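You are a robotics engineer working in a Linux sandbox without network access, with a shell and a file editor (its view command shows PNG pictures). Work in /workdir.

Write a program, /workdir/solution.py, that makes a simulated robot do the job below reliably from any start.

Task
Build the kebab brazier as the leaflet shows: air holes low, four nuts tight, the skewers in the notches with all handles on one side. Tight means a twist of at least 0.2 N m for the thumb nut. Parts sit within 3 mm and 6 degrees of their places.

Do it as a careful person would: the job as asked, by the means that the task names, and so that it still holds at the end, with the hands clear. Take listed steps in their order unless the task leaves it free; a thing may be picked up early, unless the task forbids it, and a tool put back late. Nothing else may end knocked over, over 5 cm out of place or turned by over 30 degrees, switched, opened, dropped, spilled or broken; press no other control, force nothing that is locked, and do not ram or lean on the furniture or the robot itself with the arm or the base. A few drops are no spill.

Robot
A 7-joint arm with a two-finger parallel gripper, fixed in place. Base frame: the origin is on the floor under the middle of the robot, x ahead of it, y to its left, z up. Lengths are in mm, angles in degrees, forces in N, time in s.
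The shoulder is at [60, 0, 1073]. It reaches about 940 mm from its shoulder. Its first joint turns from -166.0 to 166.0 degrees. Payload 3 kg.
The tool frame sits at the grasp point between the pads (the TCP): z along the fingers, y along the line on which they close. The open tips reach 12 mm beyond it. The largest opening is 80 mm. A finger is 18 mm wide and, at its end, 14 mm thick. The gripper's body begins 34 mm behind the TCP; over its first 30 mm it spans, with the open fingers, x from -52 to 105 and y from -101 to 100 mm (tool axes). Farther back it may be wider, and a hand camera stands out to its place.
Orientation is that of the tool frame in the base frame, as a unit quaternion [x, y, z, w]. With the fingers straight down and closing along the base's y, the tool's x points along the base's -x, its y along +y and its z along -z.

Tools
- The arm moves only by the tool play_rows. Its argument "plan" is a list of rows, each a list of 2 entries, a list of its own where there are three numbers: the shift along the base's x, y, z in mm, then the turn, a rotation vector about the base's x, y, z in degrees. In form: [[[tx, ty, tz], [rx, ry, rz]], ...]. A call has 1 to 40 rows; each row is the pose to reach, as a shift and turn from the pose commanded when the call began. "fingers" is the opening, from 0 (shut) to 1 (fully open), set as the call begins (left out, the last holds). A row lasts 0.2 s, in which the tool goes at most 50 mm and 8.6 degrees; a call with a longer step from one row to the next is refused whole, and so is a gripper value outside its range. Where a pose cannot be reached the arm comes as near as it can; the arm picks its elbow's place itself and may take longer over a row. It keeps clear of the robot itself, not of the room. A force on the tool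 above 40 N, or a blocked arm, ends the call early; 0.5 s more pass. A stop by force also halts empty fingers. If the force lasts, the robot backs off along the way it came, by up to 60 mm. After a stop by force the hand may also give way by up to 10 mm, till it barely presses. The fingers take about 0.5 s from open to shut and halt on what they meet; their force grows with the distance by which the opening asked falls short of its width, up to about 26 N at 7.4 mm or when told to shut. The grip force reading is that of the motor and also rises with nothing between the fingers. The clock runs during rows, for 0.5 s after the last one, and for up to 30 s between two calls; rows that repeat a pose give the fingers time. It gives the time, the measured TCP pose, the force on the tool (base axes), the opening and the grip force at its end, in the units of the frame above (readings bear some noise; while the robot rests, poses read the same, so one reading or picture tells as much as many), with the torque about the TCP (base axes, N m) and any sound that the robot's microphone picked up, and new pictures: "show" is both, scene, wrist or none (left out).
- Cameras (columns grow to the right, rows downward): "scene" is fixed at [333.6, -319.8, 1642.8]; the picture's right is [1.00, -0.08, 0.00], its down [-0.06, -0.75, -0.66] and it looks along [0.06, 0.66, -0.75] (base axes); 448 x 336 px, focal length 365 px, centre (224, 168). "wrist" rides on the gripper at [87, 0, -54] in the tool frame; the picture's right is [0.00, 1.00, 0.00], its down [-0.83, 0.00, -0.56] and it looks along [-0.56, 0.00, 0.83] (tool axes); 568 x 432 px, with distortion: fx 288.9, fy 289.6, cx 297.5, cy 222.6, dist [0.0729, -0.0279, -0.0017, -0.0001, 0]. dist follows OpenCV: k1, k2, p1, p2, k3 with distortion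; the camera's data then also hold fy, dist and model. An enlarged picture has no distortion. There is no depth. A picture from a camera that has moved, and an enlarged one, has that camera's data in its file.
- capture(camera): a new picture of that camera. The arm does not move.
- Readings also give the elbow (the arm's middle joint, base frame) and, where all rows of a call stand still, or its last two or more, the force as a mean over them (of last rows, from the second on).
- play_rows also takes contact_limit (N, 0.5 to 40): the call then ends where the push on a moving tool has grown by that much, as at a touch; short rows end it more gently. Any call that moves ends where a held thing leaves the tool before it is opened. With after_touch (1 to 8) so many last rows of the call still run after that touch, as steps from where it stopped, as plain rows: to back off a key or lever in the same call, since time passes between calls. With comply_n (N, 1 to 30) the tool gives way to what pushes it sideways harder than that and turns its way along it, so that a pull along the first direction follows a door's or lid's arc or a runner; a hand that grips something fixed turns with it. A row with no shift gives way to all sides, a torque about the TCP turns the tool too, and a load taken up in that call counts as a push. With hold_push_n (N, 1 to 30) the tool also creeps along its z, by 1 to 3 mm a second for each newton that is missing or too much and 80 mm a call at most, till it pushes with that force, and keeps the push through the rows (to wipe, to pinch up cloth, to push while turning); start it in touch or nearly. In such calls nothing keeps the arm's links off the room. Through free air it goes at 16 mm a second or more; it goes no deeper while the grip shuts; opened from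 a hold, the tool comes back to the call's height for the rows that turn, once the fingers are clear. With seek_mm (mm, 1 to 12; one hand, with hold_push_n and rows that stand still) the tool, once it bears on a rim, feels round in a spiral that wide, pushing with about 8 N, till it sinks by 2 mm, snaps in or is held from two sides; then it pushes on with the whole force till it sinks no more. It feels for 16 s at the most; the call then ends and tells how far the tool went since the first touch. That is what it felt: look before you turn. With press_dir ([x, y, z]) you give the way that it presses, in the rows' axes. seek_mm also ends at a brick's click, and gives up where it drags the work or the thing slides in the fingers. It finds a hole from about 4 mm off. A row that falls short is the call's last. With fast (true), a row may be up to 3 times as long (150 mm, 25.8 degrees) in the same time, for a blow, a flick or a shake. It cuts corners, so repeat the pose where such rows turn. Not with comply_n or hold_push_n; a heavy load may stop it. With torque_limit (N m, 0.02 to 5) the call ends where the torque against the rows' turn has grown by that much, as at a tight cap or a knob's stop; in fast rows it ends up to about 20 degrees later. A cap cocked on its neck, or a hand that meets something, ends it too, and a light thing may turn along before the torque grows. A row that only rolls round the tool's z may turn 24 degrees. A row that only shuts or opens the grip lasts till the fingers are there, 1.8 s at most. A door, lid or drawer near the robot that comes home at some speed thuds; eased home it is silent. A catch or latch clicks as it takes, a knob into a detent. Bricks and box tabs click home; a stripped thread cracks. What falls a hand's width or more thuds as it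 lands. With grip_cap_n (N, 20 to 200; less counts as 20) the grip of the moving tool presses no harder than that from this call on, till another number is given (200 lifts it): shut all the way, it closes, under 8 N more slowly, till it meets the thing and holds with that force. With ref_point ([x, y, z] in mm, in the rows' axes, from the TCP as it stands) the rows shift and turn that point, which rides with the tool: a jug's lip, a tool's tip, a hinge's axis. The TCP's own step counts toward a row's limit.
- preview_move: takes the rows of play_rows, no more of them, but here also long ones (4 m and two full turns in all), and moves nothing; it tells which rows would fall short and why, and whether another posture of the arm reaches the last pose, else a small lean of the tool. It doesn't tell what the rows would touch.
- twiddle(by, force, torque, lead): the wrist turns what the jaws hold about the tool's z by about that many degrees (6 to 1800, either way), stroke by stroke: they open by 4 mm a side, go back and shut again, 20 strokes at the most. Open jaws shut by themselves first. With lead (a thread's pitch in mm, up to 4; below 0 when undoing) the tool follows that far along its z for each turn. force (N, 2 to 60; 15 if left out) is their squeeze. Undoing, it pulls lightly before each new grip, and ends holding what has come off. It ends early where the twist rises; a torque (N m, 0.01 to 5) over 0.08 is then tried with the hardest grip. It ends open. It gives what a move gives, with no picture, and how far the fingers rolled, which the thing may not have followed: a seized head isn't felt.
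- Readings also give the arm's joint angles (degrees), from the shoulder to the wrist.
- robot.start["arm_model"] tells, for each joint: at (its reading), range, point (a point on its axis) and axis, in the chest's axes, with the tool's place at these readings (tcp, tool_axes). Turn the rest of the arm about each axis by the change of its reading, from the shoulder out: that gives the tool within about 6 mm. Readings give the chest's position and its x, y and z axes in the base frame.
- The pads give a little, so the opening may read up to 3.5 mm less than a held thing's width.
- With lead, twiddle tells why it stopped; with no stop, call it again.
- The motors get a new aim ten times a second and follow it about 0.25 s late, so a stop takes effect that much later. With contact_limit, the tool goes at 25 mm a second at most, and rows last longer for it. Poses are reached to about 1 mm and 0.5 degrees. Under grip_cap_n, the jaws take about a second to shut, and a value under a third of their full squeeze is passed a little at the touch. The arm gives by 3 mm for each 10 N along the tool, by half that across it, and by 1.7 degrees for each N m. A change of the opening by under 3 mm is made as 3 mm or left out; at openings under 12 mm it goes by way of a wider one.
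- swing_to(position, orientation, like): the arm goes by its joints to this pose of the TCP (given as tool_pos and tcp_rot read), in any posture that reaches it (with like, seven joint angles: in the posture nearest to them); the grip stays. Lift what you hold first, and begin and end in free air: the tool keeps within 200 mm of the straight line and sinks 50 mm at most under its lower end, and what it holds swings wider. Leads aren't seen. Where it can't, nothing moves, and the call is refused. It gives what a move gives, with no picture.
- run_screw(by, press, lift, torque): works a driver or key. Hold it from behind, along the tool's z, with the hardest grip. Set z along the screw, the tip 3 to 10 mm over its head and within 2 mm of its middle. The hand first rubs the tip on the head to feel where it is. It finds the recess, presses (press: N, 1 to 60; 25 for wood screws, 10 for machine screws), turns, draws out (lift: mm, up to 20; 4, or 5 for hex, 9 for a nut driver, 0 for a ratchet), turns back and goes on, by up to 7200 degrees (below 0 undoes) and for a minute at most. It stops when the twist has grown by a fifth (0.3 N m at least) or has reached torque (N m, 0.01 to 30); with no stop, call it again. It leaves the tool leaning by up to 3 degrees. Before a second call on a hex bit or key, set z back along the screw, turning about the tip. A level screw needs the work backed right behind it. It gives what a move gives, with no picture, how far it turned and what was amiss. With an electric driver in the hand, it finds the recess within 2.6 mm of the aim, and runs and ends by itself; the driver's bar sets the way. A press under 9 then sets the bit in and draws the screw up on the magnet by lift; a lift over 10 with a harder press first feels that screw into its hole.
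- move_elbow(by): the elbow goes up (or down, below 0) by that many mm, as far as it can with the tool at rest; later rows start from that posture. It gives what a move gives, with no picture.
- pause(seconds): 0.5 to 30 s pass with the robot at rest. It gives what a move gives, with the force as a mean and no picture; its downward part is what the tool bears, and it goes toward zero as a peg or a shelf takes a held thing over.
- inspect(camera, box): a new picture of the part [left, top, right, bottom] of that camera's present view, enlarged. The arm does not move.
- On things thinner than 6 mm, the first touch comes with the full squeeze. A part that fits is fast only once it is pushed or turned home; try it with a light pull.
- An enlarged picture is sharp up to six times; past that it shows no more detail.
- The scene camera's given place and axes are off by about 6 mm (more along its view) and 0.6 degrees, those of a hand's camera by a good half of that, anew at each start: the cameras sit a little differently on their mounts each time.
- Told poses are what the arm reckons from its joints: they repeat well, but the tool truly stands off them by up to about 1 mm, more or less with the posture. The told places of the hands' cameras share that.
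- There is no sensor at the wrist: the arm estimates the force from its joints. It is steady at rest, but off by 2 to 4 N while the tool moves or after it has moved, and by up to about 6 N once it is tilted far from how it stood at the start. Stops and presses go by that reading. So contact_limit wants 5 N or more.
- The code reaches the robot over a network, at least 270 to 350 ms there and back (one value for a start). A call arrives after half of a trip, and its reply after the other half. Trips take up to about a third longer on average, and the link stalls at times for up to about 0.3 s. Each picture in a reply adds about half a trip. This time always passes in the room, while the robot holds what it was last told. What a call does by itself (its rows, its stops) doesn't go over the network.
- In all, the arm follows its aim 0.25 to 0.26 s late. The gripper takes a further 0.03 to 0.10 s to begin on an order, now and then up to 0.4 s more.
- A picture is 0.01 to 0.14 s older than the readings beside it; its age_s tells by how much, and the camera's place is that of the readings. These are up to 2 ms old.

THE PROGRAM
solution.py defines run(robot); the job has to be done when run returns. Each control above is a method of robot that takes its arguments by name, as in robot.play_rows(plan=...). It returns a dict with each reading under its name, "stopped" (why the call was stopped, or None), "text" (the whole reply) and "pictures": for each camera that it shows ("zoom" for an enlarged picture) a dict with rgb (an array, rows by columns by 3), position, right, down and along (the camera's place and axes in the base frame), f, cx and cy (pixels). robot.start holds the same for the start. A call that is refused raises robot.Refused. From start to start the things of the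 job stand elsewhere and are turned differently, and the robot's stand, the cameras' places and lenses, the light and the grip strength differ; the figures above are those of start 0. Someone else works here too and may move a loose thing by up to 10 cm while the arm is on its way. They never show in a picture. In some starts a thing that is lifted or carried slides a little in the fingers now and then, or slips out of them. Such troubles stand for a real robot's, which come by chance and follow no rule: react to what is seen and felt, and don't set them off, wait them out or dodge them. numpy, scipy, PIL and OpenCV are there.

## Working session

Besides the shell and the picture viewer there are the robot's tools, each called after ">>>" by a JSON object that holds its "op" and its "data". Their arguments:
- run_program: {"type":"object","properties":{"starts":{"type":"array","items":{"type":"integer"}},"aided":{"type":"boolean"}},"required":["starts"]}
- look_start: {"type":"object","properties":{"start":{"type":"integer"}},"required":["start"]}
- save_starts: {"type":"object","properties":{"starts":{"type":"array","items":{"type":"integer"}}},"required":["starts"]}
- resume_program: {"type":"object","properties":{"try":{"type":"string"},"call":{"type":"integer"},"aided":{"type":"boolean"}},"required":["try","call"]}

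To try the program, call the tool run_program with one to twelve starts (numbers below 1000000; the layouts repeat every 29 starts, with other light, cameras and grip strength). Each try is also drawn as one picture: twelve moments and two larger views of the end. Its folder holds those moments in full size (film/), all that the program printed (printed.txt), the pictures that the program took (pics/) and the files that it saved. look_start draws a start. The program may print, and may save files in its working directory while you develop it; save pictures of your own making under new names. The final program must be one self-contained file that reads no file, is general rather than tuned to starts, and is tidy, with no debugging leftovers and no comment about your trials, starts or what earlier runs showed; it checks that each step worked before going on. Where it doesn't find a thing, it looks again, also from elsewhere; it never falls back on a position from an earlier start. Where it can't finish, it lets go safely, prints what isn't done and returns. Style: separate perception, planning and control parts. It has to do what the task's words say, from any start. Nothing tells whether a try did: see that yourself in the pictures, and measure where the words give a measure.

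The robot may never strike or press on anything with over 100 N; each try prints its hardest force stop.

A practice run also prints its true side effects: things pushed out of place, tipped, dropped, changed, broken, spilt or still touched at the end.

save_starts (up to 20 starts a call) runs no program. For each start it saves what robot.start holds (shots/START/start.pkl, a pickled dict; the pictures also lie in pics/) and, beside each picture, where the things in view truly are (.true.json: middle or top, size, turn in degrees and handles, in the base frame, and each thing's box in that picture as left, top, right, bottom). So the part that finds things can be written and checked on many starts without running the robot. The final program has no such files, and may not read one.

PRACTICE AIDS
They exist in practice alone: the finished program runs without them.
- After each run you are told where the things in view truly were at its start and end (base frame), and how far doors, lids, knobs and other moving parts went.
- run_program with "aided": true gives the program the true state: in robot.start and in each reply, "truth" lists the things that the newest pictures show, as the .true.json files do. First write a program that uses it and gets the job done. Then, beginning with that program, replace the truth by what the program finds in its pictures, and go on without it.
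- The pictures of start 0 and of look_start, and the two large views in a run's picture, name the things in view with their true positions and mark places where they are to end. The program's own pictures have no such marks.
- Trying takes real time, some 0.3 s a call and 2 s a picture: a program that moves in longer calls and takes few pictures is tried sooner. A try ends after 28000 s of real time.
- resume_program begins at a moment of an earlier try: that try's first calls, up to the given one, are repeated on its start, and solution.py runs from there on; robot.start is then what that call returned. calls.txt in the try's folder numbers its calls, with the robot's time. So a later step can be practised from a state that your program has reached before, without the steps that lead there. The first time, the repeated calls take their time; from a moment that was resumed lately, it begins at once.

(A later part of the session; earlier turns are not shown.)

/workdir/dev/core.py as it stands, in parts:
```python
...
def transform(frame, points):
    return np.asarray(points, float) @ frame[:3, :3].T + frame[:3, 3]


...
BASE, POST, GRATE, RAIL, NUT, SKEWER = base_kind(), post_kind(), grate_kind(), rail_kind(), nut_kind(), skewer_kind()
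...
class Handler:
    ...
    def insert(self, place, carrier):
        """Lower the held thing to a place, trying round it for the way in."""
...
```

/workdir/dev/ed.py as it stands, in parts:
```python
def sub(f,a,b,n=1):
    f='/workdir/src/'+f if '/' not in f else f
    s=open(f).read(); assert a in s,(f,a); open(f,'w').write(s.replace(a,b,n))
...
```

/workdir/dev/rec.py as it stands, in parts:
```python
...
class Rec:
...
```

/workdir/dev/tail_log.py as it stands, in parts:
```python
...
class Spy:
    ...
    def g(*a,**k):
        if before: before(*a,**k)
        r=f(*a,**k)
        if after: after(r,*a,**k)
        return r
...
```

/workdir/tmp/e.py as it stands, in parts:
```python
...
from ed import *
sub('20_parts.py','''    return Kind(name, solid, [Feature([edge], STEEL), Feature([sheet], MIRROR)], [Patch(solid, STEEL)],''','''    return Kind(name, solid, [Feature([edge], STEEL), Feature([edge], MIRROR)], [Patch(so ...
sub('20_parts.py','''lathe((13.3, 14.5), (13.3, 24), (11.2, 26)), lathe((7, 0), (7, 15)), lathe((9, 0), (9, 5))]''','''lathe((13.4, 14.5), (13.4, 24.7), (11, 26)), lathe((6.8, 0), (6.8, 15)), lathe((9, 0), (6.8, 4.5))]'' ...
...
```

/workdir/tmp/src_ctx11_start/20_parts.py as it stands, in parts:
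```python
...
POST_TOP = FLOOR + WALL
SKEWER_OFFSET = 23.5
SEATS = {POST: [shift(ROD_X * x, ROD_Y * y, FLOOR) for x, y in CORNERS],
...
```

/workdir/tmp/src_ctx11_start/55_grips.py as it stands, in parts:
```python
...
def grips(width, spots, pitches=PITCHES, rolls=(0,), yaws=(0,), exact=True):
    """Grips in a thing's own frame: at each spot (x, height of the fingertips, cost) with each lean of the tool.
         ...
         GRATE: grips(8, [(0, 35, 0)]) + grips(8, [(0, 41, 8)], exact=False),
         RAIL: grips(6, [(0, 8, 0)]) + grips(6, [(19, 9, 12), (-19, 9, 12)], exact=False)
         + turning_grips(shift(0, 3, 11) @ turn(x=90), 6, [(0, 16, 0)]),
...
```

```bash
cd /workdir; cat > tmp/s9.py <<'EOF'
import sys,os; sys.path.insert(0,'/workdir/dev')
from rec import *
A={'pick':[],'pickrest':[],'seat':[],'seat_true':[]}
for run in sorted(os.listdir('/workdir/runs')):
    if run[:3] not in('037','039','040','041') or not os.path.exists(f'/workdir/runs/{run}/rec.pkl'): continue
    R=Rec(run); E=[e for e in R.events if e['kind']=='skewer' and e['what']=='standing']
    for e in E:
        T=[t for t in R.shots[e['n']]['truth'] or [] if t['name']=='short skewer']
        if not T or e['fit'][1]<0.6*e['fit'][2] or e['fit'][2]>200: continue
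        f=e['fit'][0]; c=transform(f,SKEWER.middle); t=min(T,key=lambda t:np.linalg.norm(c-t['centre'])); d=f[:3,:3].T@(c-t['centre'])
        if np.linalg.norm(d)>8: continue
        if f[2,3]>800: A['seat'].append(d); g=e['guess']; A['seat_true'].append(g[:3,:3].T@(np.array(t['centre'])-transform(g,SKEWER.middle)))
        elif R.shots[e['n']]['tool'][2,3]<f[2,3]+70: A['pickrest' if f[2,3]>756 else 'pick'].append(d)
for k,v in A.items(): v=np.array(v); print(k,len(v),v.mean(0).round(2),v.std(0).round(2),np.percentile(v[:,0],[0,5,50,95,100]).round(1))
EOF
python3 tmp/s9.py; cat src/60_planner.py | sed -n 1,215p
```

```text
pick 43 [-0.01 -0.03  0.1 ] [1.32 0.63 0.98] [-1.6 -1.4 -0.5  2.   5.4]
pickrest 98 [-0.39  0.    0.37] [0.88 0.57 0.57] [-1.9 -1.4 -0.5  0.8  5.7]
seat 267 [-0.19  0.08  0.02] [0.76 0.71 0.5 ] [-2.2 -1.  -0.2  0.9  4.5]
seat_true 267 [ 0.56 -0.09 -0.02] [1.41 0.75 0.51] [-5.4 -1.   0.5  1.8 12.4]
# ----------------------------------------------------------------------------
# Planning: which thing to take, how, and by what way
# ----------------------------------------------------------------------------

Hold = namedtuple("Hold", "frame tool opening cost")
Plan = namedtuple("Plan", "action thing grip pick place outcome cost")
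SEAT, PARK, TURN, TOW, TIGHTEN = "seat", "park", "turn", "tow", "tighten"
APPROACH = 40.0


def first(options):
    return next(filter(None, options), None)


def backed(tool, length):
    """Where the hand comes from on its way to a grip: from above, or along its fingers if it leans far over."""
    back = UP if lean_of(tool) < 47 else -tool[:3, 2]
    return pose(length * unit(back - (back @ tool[:3, 1]) * tool[:3, 1])) @ tool


def is_under(lower, upper):
    return np.linalg.norm((upper - lower)[:2, 3]) < 2


def swept(plan):
    """The room that the hand and the thing take up at the two ends of a plan."""
    load = plan.thing.kind.solid.at(inverse(plan.grip.tool))
    return Solid.union((HAND_BODY + finger_solid(hold.opening) + load).at(backed(hold.tool, length))
                       for hold in (plan.pick, plan.place) for length in (0, APPROACH))


class Obstacles:
    """The table and the things on it."""

    HORIZON = 15.0

    def __init__(self, scene, *without):
        self.clouds = [np.ascontiguousarray(thing.skin.T) for thing in scene.things if thing not in without]
        self.lows = np.array([cloud.min(1) for cloud in self.clouds]) - self.HORIZON
        self.highs = np.array([cloud.max(1) for cloud in self.clouds]) + self.HORIZON
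        self.table = scene.table

    def gap(self, solid, with_table=True):
        corners = np.vstack(solid.corners())
        low, high = corners.min(0), corners.max(0)
        gaps = [self.HORIZON, low[2] - self.table if with_table else np.inf]
        for index in np.flatnonzero(np.all((self.lows < high) & (self.highs > low), axis=1)):
            cloud = self.clouds[index]
            near = np.all((cloud > low[:, None] - self.HORIZON) & (cloud < high[:, None] + self.HORIZON), axis=0)
            gaps.append(solid.gap(cloud[:, near]))
        return min(gaps)


class TableMap:
    """How far each spot lies from the nearest thing, and how far within the ground that is known to be table."""

    CELL = 4.0

    def __init__(self, scene, *without):
        self.table = scene.table
        self.origin = scene.ground.min(0) - 10 * self.CELL
        inside = np.zeros(((scene.ground.max(0) - self.origin) / self.CELL + 10).astype(int)[::-1], np.uint8)
        cv2.fillConvexPoly(inside, np.int32(self.cells(scene.ground)), 1)
        free = np.ones_like(inside)
        taken = np.int32(self.cells(np.hstack(Obstacles(scene, *without).clouds).T))
        taken = taken[np.all((taken >= 0) & (taken < inside.shape[::-1]), axis=1)]
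        free[taken[:, 1], taken[:, 0]] = 0
        self.rooms = cv2.distanceTransform(free, cv2.DIST_L2, 3) * self.CELL * inside
        self.depths = cv2.distanceTransform(inside, cv2.DIST_L2, 3) * self.CELL

    def cells(self, points):
        return (points[..., :2] - self.origin) / self.CELL

    def room(self, points):
        return sample(self.rooms, self.cells(points))

    def depth(self, points):
        return sample(self.depths, self.cells(points))

    def free_spots(self, stride):
        spots = np.argwhere(self.rooms[::stride, ::stride] > 15)[:, ::-1] * stride * self.CELL + self.origin
        return np.c_[spots, np.full(len(spots), self.table)]


class Planner:
    CRUISE = 135.0
    HANDLING = 6.0
    AWKWARD = 20.0
    TOW_LIMIT = 40.0
    LEANS = (0, 2.5, -2.5, 5, -5, 7.5, -7.5)
    PICK_SLACKS = (20.0, 15.0, 10.0)
    RELEASE_SLACKS = (13.0, 9.0)

    def __init__(self, kinematics, scene):
        self.kinematics = kinematics
        self.scene = scene

    def aloft(self, tool, load=NOTHING):
        """The pose straight over another in which hand and load clear all that stands on the table."""
        solid = (HAND_BODY + finger_solid(40) + load).at(tool)
        return shift(z=self.scene.table + max(self.CRUISE, self.scene.top + 15) - lowest(solid)) @ tool

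    def is_handy(self, tool):
        """Whether a pose is worth trying at all."""
        return (lean_of(tool) < 92 and roll_of(tool) < 42 and self.kinematics.slack(tool) > 0
                and lowest(HAND_BODY.at(tool)) > self.scene.table + 3)

    def strain(self, tool):
        """How near a pose takes the arm to its limits; None if beyond them."""
        joints = self.kinematics.solve(tool)
        if joints is None:
            return None
        return (3 * ramp(self.kinematics.leeway(joints), 3 * Kinematics.JOINT_MARGIN, 0).sum() + abs(joints[2]) / 15
                + 5 * ramp(self.kinematics.slack(tool), 15, 0))

    def try_hold(self, kind, frame, grip, obstacles, slacks):
        """The hand on a thing that lies at a pose, if it gets there and away again."""
        tool = frame @ grip.tool
        if not self.is_handy(tool):
            return None
        ready = backed(tool, APPROACH)
        body = obstacles.gap(Solid.union(HAND_BODY.at(each) for each in (tool, backed(tool, 25), shift(z=60) @ ready)))
        if body < 3:
            return None
        way = [tool, backed(tool, 25), shift(z=30) @ ready]
        gaps = {slack: obstacles.gap(Solid.union(finger_solid(grip.width + slack).at(each) for each in way))
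                for slack in slacks}
        slack = max(slacks, key=lambda each: min(gaps[each], each / 2) + each / 100)
        if gaps[slack] < 0.5 - grip.sink:
            return None
        load = kind.solid.at(inverse(grip.tool))
        tops = [self.aloft(each, load) for each in ([tool] if is_under(tool, ready) else [tool, ready])]
        body = min(body, *(obstacles.gap(HAND_BODY.at(top)) for top in tops))
        strains = [self.strain(each) for each in [tool] + tops] if body >= 3 else [None]
        if None in strains:
            return None
        cost = (max(strains) + 12 * ramp(body, 11, 3) ** 2 + 12 * ramp(gaps[slack], 4.5, 0.5) ** 2
                + 6 * ramp(lean_of(tool), 47, 90) + roll_of(tool) / 10)
        return Hold(frame, tool, grip.width + slack, cost)

    def hold(self, kind, frame, grip, obstacles, slacks, leans=(0,)):
        """The best hold on any of a thing's twins; a plate may lean a little in its slot."""
        best = None
        for lean, twin in product(leans, kind.twins(frame)):
            leaning = twin @ turn(x=lean)
            if (best is None or best.cost > max(abs(lean), 0.5)) and (not lean or tilt_of(leaning) < 7.5):
                hold = self.try_hold(kind, leaning, grip, obstacles, slacks)
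                if hold is not None and (best is None or hold.cost + abs(lean) < best.cost):
                    best = hold._replace(cost=hold.cost + abs(lean))
        return best

    def pick(self, thing, grip, obstacles):
        """The best hold on a thing as it lies. The jaws square up a rail on its side, or a plate that is pinched."""
        frame, roll = thing.pose, np.degrees(np.arctan2(thing.pose[2, 1], thing.pose[2, 2]))
        squaring = turn(x=90 * np.sign(roll) - roll)
        if thing.kind is RAIL and abs(roll) > 90:
            frame = frame @ about((0, 7 * np.sign(roll), 3), squaring)
        elif grip.sink and abs(abs(roll) - 90) < 14:
            frame = frame @ about((0, 0, 60 * (abs(roll) > 90)), squaring)
        slotted = thing.carrier is not None and thing.carrier.kind is RACK and tilt_of(frame) < 12
        hold = self.hold(thing.kind, frame, grip, obstacles, self.PICK_SLACKS, self.LEANS if slotted else (0,))
        doubt = (8 * sum(grip is failed for failed in thing.failed_grips)
                 + 30 * (thing.kind is SKEWER and thing.fallen and grip.width > 10))
        return hold and hold._replace(cost=hold.cost + doubt)

    def direct(self, thing):
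        """The best way to take a thing straight to a free seat, or None."""
        around, rest, best = Obstacles(self.scene), Obstacles(self.scene, thing), None
        seats = self.free_seats(thing.kind, [other for other in self.scene.loose(thing.kind) if other is not thing])
        for grip in sorted(GRIPS[thing.kind], key=lambda each: each.cost):
            if best is not None and grip.cost + 2 >= best.cost:
                break
            pick = self.pick(thing, grip, around) if grip.exact else None
            for rank, seat in enumerate(seats if pick else ()):
                cost = grip.cost + pick.cost + 5 * rank
                if best is None or cost < best.cost:
                    place = self.hold(thing.kind, seat, grip, rest, self.RELEASE_SLACKS)
                    if place is not None and (best is None or cost + place.cost < best.cost):
                        outcome = Thing(thing.kind, place.frame, self.scene.base)
                        best = Plan(SEAT, thing, grip, pick, place, outcome, cost + place.cost)
        return best

    def free_seats(self, kind, waiting=()):
        """The seats that are still empty, those farthest from the waiting things first."""
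        return sorted(self.scene.vacant(kind),
                      key=lambda seat: -min((distance(seat, thing.pose) for thing in waiting), default=0))

    def slack_nuts(self):
        return [nut for nut in self.scene.of_kind(NUT) if nut.carrier is self.scene.base and not nut.tight]

    def is_open(self, step):
        return bool(self.scene.vacant(step) or step is NUT and self.slack_nuts())

    def next_move(self, step):
        """The next thing to do toward a step, or None if the arm can get at none of its things."""
        begun = len(self.scene.vacant(step)) < len(SEATS[step])
        return (first(map(self.tightening, self.slack_nuts())) or self.tidying(step)
                or not begun and (self.clearing(step) or self.towing(step)) or self.seating(step)
                or first(map(self.aside, self.scene.loose(step))) or self.towing(step) or self.unblocking(step))

    def seating(self, step):
        """What to put in next: an easy thing, and one near the base before the work is in its way."""
        return min(filter(None, map(self.direct, self.scene.loose(step))), default=None,
                   key=lambda plan: plan.cost + 50 * self.is_covered(plan.thing)
                   + distance(plan.thing.pose, self.scene.base.pose) / 25)

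    def tightening(self, nut):
        hold = self.hold(NUT, nut.pose, GRIPS[NUT][0], Obstacles(self.scene, nut), self.RELEASE_SLACKS)
        return hold and Plan(TIGHTEN, nut, GRIPS[NUT][0], hold, hold, nut, hold.cost)

    def tidying(self, step):
        """A way to take up what has fallen: a thing of this step, or any that lies on the work."""
        strays = [thing for thing in self.scene.loose(*STEPS)
                  if thing.fallen and thing.kind is step or self.scene.is_over_base(thing)]
        return first(thing.kind is step and self.direct(thing) or self.aside(thing) for thing in strays)
```

```bash
cd /workdir; python3 - <<'EOF'
import sys; sys.path.insert(0,'dev')
from ed import *
sub('20_parts.py','SKEWER_OFFSET = 23.5','SKEWER_OFFSET = 24.0')
sub('55_grips.py','RAIL: grips(6, [(0, 8, 0)])','RAIL: grips(6, [(0, 8.5, 0)])')
EOF
python3 dev/build.py dev/tail_log.py; cat > dev/dig.sh <<'EOF'
#!/bin/bash
# digest of a run's logs
for d in /workdir/runs/$1_start*; do echo "== ${d##*/} $(tail -1 $d/out.txt) $(head -c 200 $d/printed.txt 2>/dev/null | tr '\n' ' ')"; grep "SETBACK\|FOUND\|LOST\|STOP\|PUTDOWN\|LETGO\|swung\|Error\|PLAN.* \(turn\|tow\)" $d/out.txt | grep -v "sank and bears\|left the tool" | cut -c1-130; done
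python3 /workdir/dev/final.py $(ls /workdir/runs | grep ^$1)
EOF
chmod +x dev/dig.sh
```

```text
built 2743 lines
```

>>> {"op": "run_program", "data": {"starts": [95,96,97,98,99,100,102,105], "aided": true}}

```text
start 95: the program ran to its end; ended at 1743 s after 668 calls; force stops 0; side effects: none; picture: runs/042_start95/film.png
truly, at the start (base frame, mm): corner post middle [588.0, 608.0, 771.0], turned -98.0 degrees; corner post middle [412.0, 480.0, 771.0], turned 122.0 degrees; corner post middle [513.0, 343.0, 771.0], turned 117.0 degrees; corner post middle [679.0, 511.0, 771.0], turned 112.0 degrees; long plate middle [420.0, 690.0, 775.0], turned -43.0 degrees; short plate middle [345.0, 704.0, 775.0], turned -43.0 degrees; notched rail middle [180.0, 566.0, 749.0], turned -43.0 degrees; long plate middle [449.0, 721.0, 775.0], turned -43.0 degrees; short plate middle [438.0, 616.0, 775.0], turned -43.0 degrees; notched rail middle [258.0, 549.0, 749.0], turned -45.0 degrees; coal grate middle [315.0, 596.0, 766.0], turned -45.0 degrees; short skewer middle [747.0, 247.0, 764.0], turned -44.0 degrees; short skewer middle [778.0, 216.0, 764.0], turned -44.0 degrees; short skewer middle [612.0, 238.0, 746.0], turned -44.0 degrees; short skewer middle [827.0, 176.0, 764.0], turned -46.0 degrees; short skewer middle [872.0, 124.0, 764.0], turned -44.0 degrees
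truly, at the end (base frame, mm): corner post middle [550.0, 572.0, 789.0], turned -45.0 degrees; corner post middle [471.0, 494.0, 789.0], turned -45.0 degrees; corner post middle [635.0, 331.0, 789.0], turned 45.0 degrees; corner post middle [712.0, 409.0, 789.0], turned -45.0 degrees; long plate middle [552.0, 412.0, 788.0], turned -45.0 degrees; short plate middle [511.0, 534.0, 788.0], turned -135.0 degrees; notched rail middle [553.0, 413.0, 829.0], turned -45.0 degrees; long plate middle [630.0, 490.0, 788.0], turned -45.0 degrees; short plate middle [674.0, 371.0, 788.0], turned -135.0 degrees; notched rail middle [632.0, 490.0, 829.0], turned -45.0 degrees; coal grate middle [591.0, 452.0, 784.0], turned -45.0 degrees; short skewer middle [523.0, 489.0, 829.0], turned -45.0 degrees; short skewer middle [549.0, 462.0, 829.0], turned -45.0 degrees; short skewer middle [575.0, 434.0, 829.0], turned -45.0 degrees; short skewer middle [603.0, 408.0, 829.0], turned -45.0 degrees; short skewer middle [630.0, 381.0, 829.0], turned -45.0 degrees

start 96: the program ran to its end; ended at 1544 s after 595 calls; force stops 0; side effects: none; picture: runs/042_start96/film.png
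truly, at the start (base frame, mm): corner post middle [453.0, 311.0, 771.0], turned 141.0 degrees; corner post middle [604.0, 196.0, 771.0], turned -16.0 degrees; corner post middle [194.0, 417.0, 771.0], turned 29.0 degrees; corner post middle [454.0, 238.0, 771.0], turned 54.0 degrees; long plate middle [419.0, 681.0, 775.0], turned -37.0 degrees; short plate middle [342.0, 686.0, 775.0], turned -37.0 degrees; notched rail middle [220.0, 454.0, 749.0], turned -46.0 degrees; long plate middle [444.0, 715.0, 775.0], turned -37.0 degrees; short plate middle [445.0, 609.0, 775.0], turned -37.0 degrees; notched rail middle [243.0, 527.0, 749.0], turned -38.0 degrees; coal grate middle [321.0, 583.0, 766.0], turned -47.0 degrees; short skewer middle [739.0, 236.0, 764.0], turned -44.0 degrees; short skewer middle [770.0, 206.0, 764.0], turned -44.0 degrees; short skewer middle [802.0, 175.0, 764.0], turned -44.0 degrees; short skewer middle [834.0, 144.0, 764.0], turned -44.0 degrees; short skewer middle [909.0, 83.0, 746.0], turned 139.0 degrees
truly, at the end (base frame, mm): corner post middle [550.0, 501.0, 789.0], turned -135.0 degrees; corner post middle [713.0, 338.0, 789.0], turned 45.0 degrees; corner post middle [472.0, 423.0, 789.0], turned -135.0 degrees; corner post middle [635.0, 261.0, 789.0], turned 135.0 degrees; long plate middle [553.0, 341.0, 788.0], turned -45.0 degrees; short plate middle [511.0, 463.0, 788.0], turned -135.0 degrees; notched rail middle [554.0, 341.0, 829.0], turned -45.0 degrees; long plate middle [632.0, 419.0, 788.0], turned -45.0 degrees; short plate middle [674.0, 299.0, 788.0], turned -135.0 degrees; notched rail middle [631.0, 419.0, 829.0], turned -45.0 degrees; coal grate middle [592.0, 380.0, 784.0], turned -45.0 degrees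; short skewer middle [603.0, 338.0, 829.0], turned -45.0 degrees; short skewer middle [523.0, 418.0, 829.0], turned -45.0 degrees; short skewer middle [548.0, 391.0, 829.0], turned -45.0 degrees; short skewer middle [576.0, 364.0, 829.0], turned -45.0 degrees; short skewer middle [630.0, 311.0, 829.0], turned -45.0 degrees

start 97: the program ran to its end; ended at 1686 s after 631 calls; force stops 0; side effects: none; picture: runs/042_start97/film.png
truly, at the start (base frame, mm): corner post middle [457.0, 560.0, 771.0], turned 115.0 degrees; corner post middle [656.0, 512.0, 771.0], turned -118.0 degrees; corner post middle [502.0, 288.0, 771.0], turned -165.0 degrees; corner post middle [680.0, 473.0, 771.0], turned 61.0 degrees; long plate middle [386.0, 709.0, 775.0], turned -50.0 degrees; short plate middle [313.0, 731.0, 775.0], turned -50.0 degrees; notched rail middle [273.0, 383.0, 749.0], turned 139.0 degrees; long plate middle [418.0, 735.0, 775.0], turned -50.0 degrees; short plate middle [395.0, 632.0, 775.0], turned -50.0 degrees; notched rail middle [227.0, 510.0, 749.0], turned -45.0 degrees; coal grate middle [285.0, 559.0, 766.0], turned -49.0 degrees; short skewer middle [850.0, 216.0, 766.0], turned 144.0 degrees; short skewer middle [740.0, 224.0, 764.0], turned -41.0 degrees; short skewer middle [792.0, 12.0, 746.0], turned 131.0 degrees; short skewer middle [639.0, 260.0, 746.0], turned -49.0 degrees; short skewer middle [840.0, 137.0, 764.0], turned -41.0 degrees
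truly, at the end (base frame, mm): corner post middle [515.0, 536.0, 789.0], turned -45.0 degrees; corner post middle [437.0, 458.0, 789.0], turned 132.0 degrees; corner post middle [599.0, 295.0, 789.0], turned -135.0 degrees; corner post middle [677.0, 372.0, 789.0], turned -45.0 degrees; long plate middle [518.0, 376.0, 788.0], turned -45.0 degrees; short plate middle [477.0, 497.0, 788.0], turned -134.0 degrees; notched rail middle [595.0, 454.0, 829.0], turned 135.0 degrees; long plate middle [596.0, 454.0, 788.0], turned -45.0 degrees; short plate middle [639.0, 334.0, 788.0], turned -135.0 degrees; notched rail middle [518.0, 376.0, 829.0], turned -45.0 degrees; coal grate middle [558.0, 415.0, 784.0], turned -45.0 degrees; short skewer middle [568.0, 372.0, 829.0], turned -45.0 degrees; short skewer middle [487.0, 452.0, 829.0], turned -45.0 degrees; short skewer middle [593.0, 344.0, 829.0], turned -45.0 degrees; short skewer middle [514.0, 426.0, 829.0], turned -45.0 degrees; short skewer middle [541.0, 399.0, 829.0], turned -45.0 degrees

start 98: the program ran to its end; ended at 2378 s after 844 calls; force stops 0; side effects: none; picture: runs/042_start98/film.png
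truly, at the start (base frame, mm): corner post middle [409.0, 271.0, 771.0], turned 82.0 degrees; corner post middle [524.0, 171.0, 771.0], turned -107.0 degrees; corner post middle [451.0, 643.0, 771.0], turned 103.0 degrees; corner post middle [678.0, 482.0, 771.0], turned 85.0 degrees; long plate middle [326.0, 748.0, 775.0], turned -24.0 degrees; short plate middle [251.0, 735.0, 775.0], turned -24.0 degrees; notched rail middle [143.0, 533.0, 749.0], turned -47.0 degrees; long plate middle [343.0, 787.0, 775.0], turned -24.0 degrees; short plate middle [368.0, 684.0, 775.0], turned -24.0 degrees; notched rail middle [189.0, 558.0, 749.0], turned -48.0 degrees; coal grate middle [240.0, 615.0, 766.0], turned -45.0 degrees; short skewer middle [698.0, 345.0, 764.0], turned -55.0 degrees; short skewer middle [786.0, 297.0, 764.0], turned 128.0 degrees; short skewer middle [789.0, 85.0, 746.0], turned -58.0 degrees; short skewer middle [774.0, 236.0, 764.0], turned -55.0 degrees; short skewer middle [799.0, 200.0, 764.0], turned -55.0 degrees
truly, at the end (base frame, mm): corner post middle [640.0, 407.0, 789.0], turned -135.0 degrees; corner post middle [401.0, 494.0, 789.0], turned -45.0 degrees; corner post middle [479.0, 571.0, 789.0], turned 45.0 degrees; corner post middle [562.0, 330.0, 789.0], turned -45.0 degrees; long plate middle [482.0, 411.0, 788.0], turned -45.0 degrees; short plate middle [440.0, 533.0, 788.0], turned -136.0 degrees; notched rail middle [481.0, 412.0, 829.0], turned -45.0 degrees; long plate middle [560.0, 490.0, 788.0], turned -46.0 degrees; short plate middle [602.0, 368.0, 788.0], turned -135.0 degrees; notched rail middle [559.0, 490.0, 829.0], turned -45.0 degrees; coal grate middle [521.0, 450.0, 784.0], turned -45.0 degrees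; short skewer middle [530.0, 406.0, 829.0], turned -45.0 degrees; short skewer middle [503.0, 433.0, 829.0], turned -45.0 degrees; short skewer middle [558.0, 380.0, 829.0], turned -45.0 degrees; short skewer middle [451.0, 488.0, 829.0], turned -45.0 degrees; short skewer middle [476.0, 461.0, 829.0], turned -45.0 degrees

start 99: the program ran to its end; ended at 1633 s after 573 calls; force stops 0; side effects: none; picture: runs/042_start99/film.png
truly, at the start (base frame, mm): corner post middle [449.0, 347.0, 771.0], turned -144.0 degrees; corner post middle [597.0, 647.0, 771.0], turned -10.0 degrees; corner post middle [481.0, 388.0, 771.0], turned 21.0 degrees; corner post middle [355.0, 519.0, 771.0], turned 173.0 degrees; long plate middle [396.0, 726.0, 775.0], turned -55.0 degrees; short plate middle [325.0, 755.0, 775.0], turned -55.0 degrees; notched rail middle [182.0, 549.0, 749.0], turned -40.0 degrees; long plate middle [431.0, 750.0, 775.0], turned -55.0 degrees; short plate middle [398.0, 650.0, 775.0], turned -55.0 degrees; notched rail middle [217.0, 592.0, 749.0], turned -45.0 degrees; coal grate middle [265.0, 656.0, 766.0], turned -41.0 degrees; short skewer middle [728.0, 389.0, 764.0], turned -58.0 degrees; short skewer middle [752.0, 352.0, 764.0], turned -58.0 degrees; short skewer middle [775.0, 315.0, 764.0], turned -58.0 degrees; short skewer middle [838.0, 157.0, 746.0], turned 62.0 degrees; short skewer middle [626.0, 141.0, 746.0], turned 41.0 degrees
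truly, at the end (base frame, mm): corner post middle [600.0, 366.0, 789.0], turned -135.0 degrees; corner post middle [514.0, 607.0, 789.0], turned 46.0 degrees; corner post middle [678.0, 444.0, 789.0], turned -45.0 degrees; corner post middle [436.0, 529.0, 789.0], turned -44.0 degrees; long plate middle [519.0, 447.0, 788.0], turned -45.0 degrees; short plate middle [475.0, 567.0, 788.0], turned 45.0 degrees; notched rail middle [519.0, 448.0, 829.0], turned -45.0 degrees; long plate middle [596.0, 525.0, 788.0], turned -45.0 degrees; short plate middle [639.0, 406.0, 788.0], turned -135.0 degrees; notched rail middle [596.0, 525.0, 829.0], turned -45.0 degrees; coal grate middle [559.0, 487.0, 784.0], turned -45.0 degrees; short skewer middle [542.0, 470.0, 829.0], turned -45.0 degrees; short skewer middle [595.0, 417.0, 829.0], turned -45.0 degrees; short skewer middle [487.0, 523.0, 829.0], turned -45.0 degrees; short skewer middle [567.0, 442.0, 829.0], turned -45.0 degrees; short skewer middle [514.0, 496.0, 829.0], turned -45.0 degrees

start 100: the program ran to its end; ended at 1701 s after 627 calls; force stops 0; side effects: none; picture: runs/042_start100/film.png
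truly, at the start (base frame, mm): corner post middle [347.0, 425.0, 771.0], turned -71.0 degrees; corner post middle [522.0, 368.0, 771.0], turned 55.0 degrees; corner post middle [410.0, 486.0, 771.0], turned -42.0 degrees; corner post middle [356.0, 521.0, 771.0], turned 4.0 degrees; long plate middle [409.0, 716.0, 775.0], turned -45.0 degrees; short plate middle [334.0, 732.0, 775.0], turned -45.0 degrees; notched rail middle [139.0, 574.0, 749.0], turned -44.0 degrees; long plate middle [439.0, 745.0, 775.0], turned -45.0 degrees; short plate middle [424.0, 641.0, 775.0], turned -45.0 degrees; notched rail middle [186.0, 630.0, 749.0], turned -48.0 degrees; coal grate middle [280.0, 650.0, 766.0], turned -44.0 degrees; short skewer middle [701.0, 362.0, 764.0], turned -47.0 degrees; short skewer middle [891.0, 146.0, 746.0], turned -50.0 degrees; short skewer middle [761.0, 298.0, 764.0], turned -47.0 degrees; short skewer middle [791.0, 266.0, 764.0], turned -47.0 degrees; short skewer middle [828.0, 156.0, 746.0], turned 134.0 degrees
truly, at the end (base frame, mm): corner post middle [436.0, 529.0, 789.0], turned 45.0 degrees; corner post middle [678.0, 445.0, 789.0], turned 45.0 degrees; corner post middle [600.0, 366.0, 789.0], turned 45.0 degrees; corner post middle [514.0, 607.0, 789.0], turned -45.0 degrees; long plate middle [518.0, 447.0, 788.0], turned -45.0 degrees; short plate middle [475.0, 568.0, 788.0], turned 45.0 degrees; notched rail middle [518.0, 448.0, 829.0], turned -45.0 degrees; long plate middle [596.0, 526.0, 788.0], turned -45.0 degrees; short plate middle [639.0, 406.0, 788.0], turned -135.0 degrees; notched rail middle [595.0, 526.0, 829.0], turned -45.0 degrees; coal grate middle [558.0, 487.0, 784.0], turned -45.0 degrees; short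 skewer middle [595.0, 417.0, 829.0], turned -45.0 degrees; short skewer middle [541.0, 470.0, 829.0], turned -45.0 degrees; short skewer middle [487.0, 524.0, 829.0], turned -45.0 degrees; short skewer middle [514.0, 497.0, 829.0], turned -45.0 degrees; short skewer middle [567.0, 443.0, 829.0], turned -45.0 degrees

start 102: the program ran to its end; ended at 1653 s after 588 calls; force stops 0; side effects: none; picture: runs/042_start102/film.png
truly, at the start (base frame, mm): corner post middle [666.0, 585.0, 771.0], turned 39.0 degrees; corner post middle [652.0, 539.0, 771.0], turned 25.0 degrees; corner post middle [504.0, 366.0, 771.0], turned 0.0 degrees; corner post middle [496.0, 281.0, 771.0], turned 128.0 degrees; long plate middle [409.0, 735.0, 775.0], turned -22.0 degrees; short plate middle [334.0, 720.0, 775.0], turned -22.0 degrees; notched rail middle [180.0, 546.0, 749.0], turned -37.0 degrees; long plate middle [425.0, 774.0, 775.0], turned -22.0 degrees; short plate middle [452.0, 672.0, 775.0], turned -22.0 degrees; notched rail middle [230.0, 577.0, 749.0], turned -44.0 degrees; coal grate middle [253.0, 663.0, 766.0], turned -44.0 degrees; short skewer middle [678.0, 354.0, 764.0], turned -42.0 degrees; short skewer middle [711.0, 325.0, 764.0], turned -42.0 degrees; short skewer middle [744.0, 295.0, 764.0], turned -42.0 degrees; short skewer middle [777.0, 266.0, 764.0], turned -42.0 degrees; short skewer middle [856.0, 98.0, 746.0], turned -67.0 degrees
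truly, at the end (base frame, mm): corner post middle [677.0, 444.0, 789.0], turned 135.0 degrees; corner post middle [436.0, 529.0, 789.0], turned -135.0 degrees; corner post middle [514.0, 607.0, 789.0], turned 45.0 degrees; corner post middle [599.0, 366.0, 789.0], turned 135.0 degrees; long plate middle [517.0, 449.0, 788.0], turned -45.0 degrees; short plate middle [476.0, 568.0, 788.0], turned -135.0 degrees; notched rail middle [518.0, 448.0, 829.0], turned -45.0 degrees; long plate middle [595.0, 525.0, 788.0], turned 135.0 degrees; short plate middle [638.0, 406.0, 788.0], turned 45.0 degrees; notched rail middle [596.0, 526.0, 829.0], turned -45.0 degrees; coal grate middle [557.0, 487.0, 784.0], turned -45.0 degrees; short skewer middle [541.0, 471.0, 829.0], turned -45.0 degrees; short skewer middle [568.0, 444.0, 829.0], turned -45.0 degrees; short skewer middle [487.0, 525.0, 829.0], turned -45.0 degrees; short skewer middle [514.0, 498.0, 829.0], turned -45.0 degrees; short skewer middle [594.0, 417.0, 829.0], turned -45.0 degrees

start 105: the program ran to its end; ended at 1711 s after 616 calls; force stops 0; side effects: none; picture: runs/042_start105/film.png
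truly, at the start (base frame, mm): corner post middle [475.0, 769.0, 771.0], turned 8.0 degrees; corner post middle [620.0, 626.0, 771.0], turned 62.0 degrees; corner post middle [421.0, 583.0, 771.0], turned -104.0 degrees; corner post middle [505.0, 266.0, 771.0], turned 51.0 degrees; long plate middle [361.0, 746.0, 775.0], turned -45.0 degrees; short plate middle [286.0, 762.0, 775.0], turned -45.0 degrees; notched rail middle [168.0, 545.0, 749.0], turned -46.0 degrees; long plate middle [391.0, 775.0, 775.0], turned -45.0 degrees; short plate middle [376.0, 671.0, 775.0], turned -45.0 degrees; notched rail middle [214.0, 608.0, 749.0], turned -45.0 degrees; coal grate middle [275.0, 648.0, 766.0], turned -44.0 degrees; short skewer middle [706.0, 373.0, 764.0], turned -56.0 degrees; short skewer middle [730.0, 337.0, 764.0], turned -56.0 degrees; short skewer middle [755.0, 300.0, 764.0], turned -56.0 degrees; short skewer middle [780.0, 264.0, 764.0], turned -56.0 degrees; short skewer middle [803.0, 130.0, 746.0], turned -86.0 degrees
truly, at the end (base frame, mm): corner post middle [514.0, 607.0, 789.0], turned -135.0 degrees; corner post middle [676.0, 444.0, 789.0], turned 135.0 degrees; corner post middle [436.0, 528.0, 789.0], turned 45.0 degrees; corner post middle [598.0, 366.0, 789.0], turned 135.0 degrees; long plate middle [517.0, 447.0, 788.0], turned -45.0 degrees; short plate middle [474.0, 567.0, 788.0], turned 45.0 degrees; notched rail middle [517.0, 446.0, 829.0], turned -45.0 degrees; long plate middle [595.0, 525.0, 788.0], turned -45.0 degrees; short plate middle [638.0, 405.0, 788.0], turned -135.0 degrees; notched rail middle [595.0, 525.0, 829.0], turned -45.0 degrees; coal grate middle [556.0, 485.0, 784.0], turned -45.0 degrees;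 short skewer middle [541.0, 470.0, 829.0], turned -45.0 degrees; short skewer middle [593.0, 415.0, 829.0], turned -45.0 degrees; short skewer middle [512.0, 495.0, 829.0], turned -45.0 degrees; short skewer middle [486.0, 523.0, 829.0], turned -45.0 degrees; short skewer middle [567.0, 443.0, 829.0], turned -45.0 degrees
```

```bash
cd /workdir; dev/dig.sh 042
```

```text
== 042_start100 1700 END cpu 73 
 450 SETBACK #243 the rail slipped out [array([-307., -130.,   49.])]
 472   FOUND rail [-337. -146.    9.] tilt 0 None ERR [ 0.3 -0.1  0.3] yaw -0.6 tilt 0/0
 589 SETBACK #323 the fingers did not close on the nut [array([  28., -170.,   13.])]
 614   FOUND nut [  61. -121.   13.] tilt 0 None 
1254 SETBACK #450 the nut slipped out [array([  22., -129.,   62.])]
1277   FOUND nut [  27. -132.   13.] tilt 0 None 
1616 SETBACK #579 the skewer seems to have been moved [array([424., -53.,  24.])]
1640   FOUND skewer [426. -43.   6.] tilt 2 None ERR [ 0.7 -0.1  0.4] yaw -0.4 tilt 2/2
== 042_start102 1652 END cpu 66 
 235 PLAN #121 tow long plate [-280.   70.    5.] -> [-264.   33.    5.] w3 x0 p0 r5>p0 r5 t4 cost 34 open 23.0 16.0
== 042_start105 1711 END cpu 118 
 332 PLAN #164 tow long plate [-322.   44.    5.] -> [-322.   19.    5.] w3 x0 p-13 r0>p-13 r0 t0 cost 16 open 18.0 16.0
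== 042_start95 1742 END cpu 87 
 976 SETBACK #384 the nut slipped out [array([-177.,  -62.,   84.])]
 998   FOUND nut [-197.  -90.   24.] tilt 175 None 
 998   FOUND nut [ -84. -118.   13.] tilt 0 None 
 998 PLAN #398 turn nut [-197.  -89.   37.] -> [-176. -181.   20.] w26 x0 p-30 r0>p37 r0 t108 cost 45 open 46.0 39.0
1063   FOUND nut [-163. -166.   12.] tilt 73 None 
1602 SETBACK #585 the skewer slipped out [array([ 166., -138.,  142.])]
1623   FOUND skewer [ 166. -155.    6.] tilt 2 None ERR [0.9 1.2 1.3] yaw -0.0 tilt 2/2
== 042_start96 1543 END cpu 67 
1076 SETBACK #390 the nut slipped out [array([-83., 171.,  34.])]
1098   FOUND nut [-84. 171.  13.] tilt 0 None 
1473 SETBACK #550 the skewer lies off its place []
== 042_start97 1685 END cpu 95 
 255 SETBACK #129 the long plate slipped out [array([-328.,   85.,  100.])]
 277   FOUND long plate [-325.   82.   35.] tilt 6 rack ERR [-2.5  2.  -0.2] yaw -0.1 tilt 6/7
 465 SETBACK #242 the grate slipped out [array([-186.,  -57.,  153.])]
 486   FOUND grate [-234.  -45.   38.] tilt 7 None ERR [ 0.1 -0.3  0.4] yaw 0.4 tilt 7/7
 844 SETBACK #375 the nut slipped out [array([ 215., -156.,   34.])]
 866   FOUND nut [ 215. -156.   13.] tilt 0 None 
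1574 SETBACK #565 the skewer lies off its place []
== 042_start98 2377 END cpu 110 
 102 SETBACK #50 the post slipped out [array([ 96., 106., 109.])]
 124   FOUND post [118.  99.  11.] tilt 90 None ERR [-0.3  0.2  0.3] yaw -12.9 tilt 90/90
 124 PLAN #64 turn post [ 94. 118.  11.] -> [ 240. -148.   11.] w22 x-7 p0 r0>p0 r0 t90 cost 49 open 32.0 35.0
 182   FOUND post [ 271. -148.   11.] tilt 90 None ERR [0.  0.  0.3] yaw 32.7 tilt 90/90
 251 SETBACK #127 the post slipped out [array([ 110., -142.,   76.])]
 275   FOUND post [ 138. -165.   11.] tilt 90 None ERR [-0.5 -0.2  0.3] yaw -12.6 tilt 90/90
 275 PLAN #142 turn post [ 107. -171.   11.] -> [ -47. -187.   11.] w22 x-5 p-10 r0>p-10 r0 t90 cost 55 open 42.0 35.0
 345   FOUND post [ -69. -164.   11.] tilt 90 None ERR [-0.  -0.5  0.3] yaw -0.2 tilt 90/90
 369 SETBACK #186 the robot refused a move: row 2 steps farther than a row can; nothing moved []
 369 PUTDOWN #186 post
 410   FOUND post [ -68. -164.   11.] tilt 90 None ERR [ 0.2 -0.5  0.3] yaw -0.5 tilt 90/90
 436 SETBACK #222 the post slipped out [array([  -0., -188.,   65.])]
 458   FOUND post [  -4. -186.   11.] tilt 90 None ERR [-0.2 -0.7  0.3] yaw -0.4 tilt 90/90
 668 PLAN #342 tow long plate [-348.   71.    5.] -> [-340.   53.    5.] w3 x0 p0 r2>p0 r2 t2 cost 15 open 23.0 16.0
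1809 SETBACK #648 the nut slipped out [array([ 181., -140.,   52.])]
1834   FOUND nut [ 149. -133.   13.] tilt 0 None 
== 042_start99 1632 END cpu 69 
1190 SETBACK #409 the nut is not where it was [array([ 111., -225.,   13.])]
1211   FOUND nut [ 146. -151.   13.] tilt 0 None 
042 100 lo 0.8 0.5 | sh 0.6 0.5 | gr 0.5,0.9 | ra 0.5 0.8 | sk 0.1,1.2 0.4,0.8 0.1,1.2 0.2,1.0 -0.1,-0.0
042 102 lo 1.6 0.7 | sh 0.9 0.9 | gr 0.0,0.7 | ra 0.7 1.0 | sk -0.0,2.1 0.2,2.1 -0.4,2.1 -0.2,2.1 -0.3,1.4
042 105 lo 1.0 0.9 | sh 1.3 1.2 | gr 0.9,-0.9 | ra 1.7 0.9 | sk 0.9,1.9 0.6,-0.2 0.7,-0.9 0.5,0.4 0.4,1.2
042 95 lo 1.8 1.6 | sh 1.8 1.7 | gr -1.1,-0.4 | ra 1.3 1.7 | sk 0.7,1.7 0.2,1.0 0.4,-0.4 0.5,1.0 0.7,1.0
042 96 lo 1.1 0.9 | sh 1.0 0.5 | gr 0.2,-0.9 | ra 0.9 0.8 | sk -0.4,1.2 0.5,1.2 -0.7,-0.2 0.2,0.5 -0.2,1.1
042 97 lo 0.5 0.1 | sh 1.0 1.1 | gr 0.9,0.5 | ra 1.1 0.5 | sk 0.5,1.4 0.6,0.2 -0.1,-0.6 0.1,1.0 0.3,1.2
042 98 lo 1.3 1.1 | sh 0.6 1.1 | gr 0.7,0.0 | ra 0.5 1.3 | sk 0.4,-0.4 0.2,-0.7 0.6,1.3 0.5,0.7 -0.7,-0.4
042 99 lo 1.0 0.6 | sh 0.8 0.8 | gr 1.1,1.8 | ra 1.0 0.6 | sk 1.0,1.7 -0.0,1.5 0.6,0.5 0.5,-0.5 0.8,0.4
```

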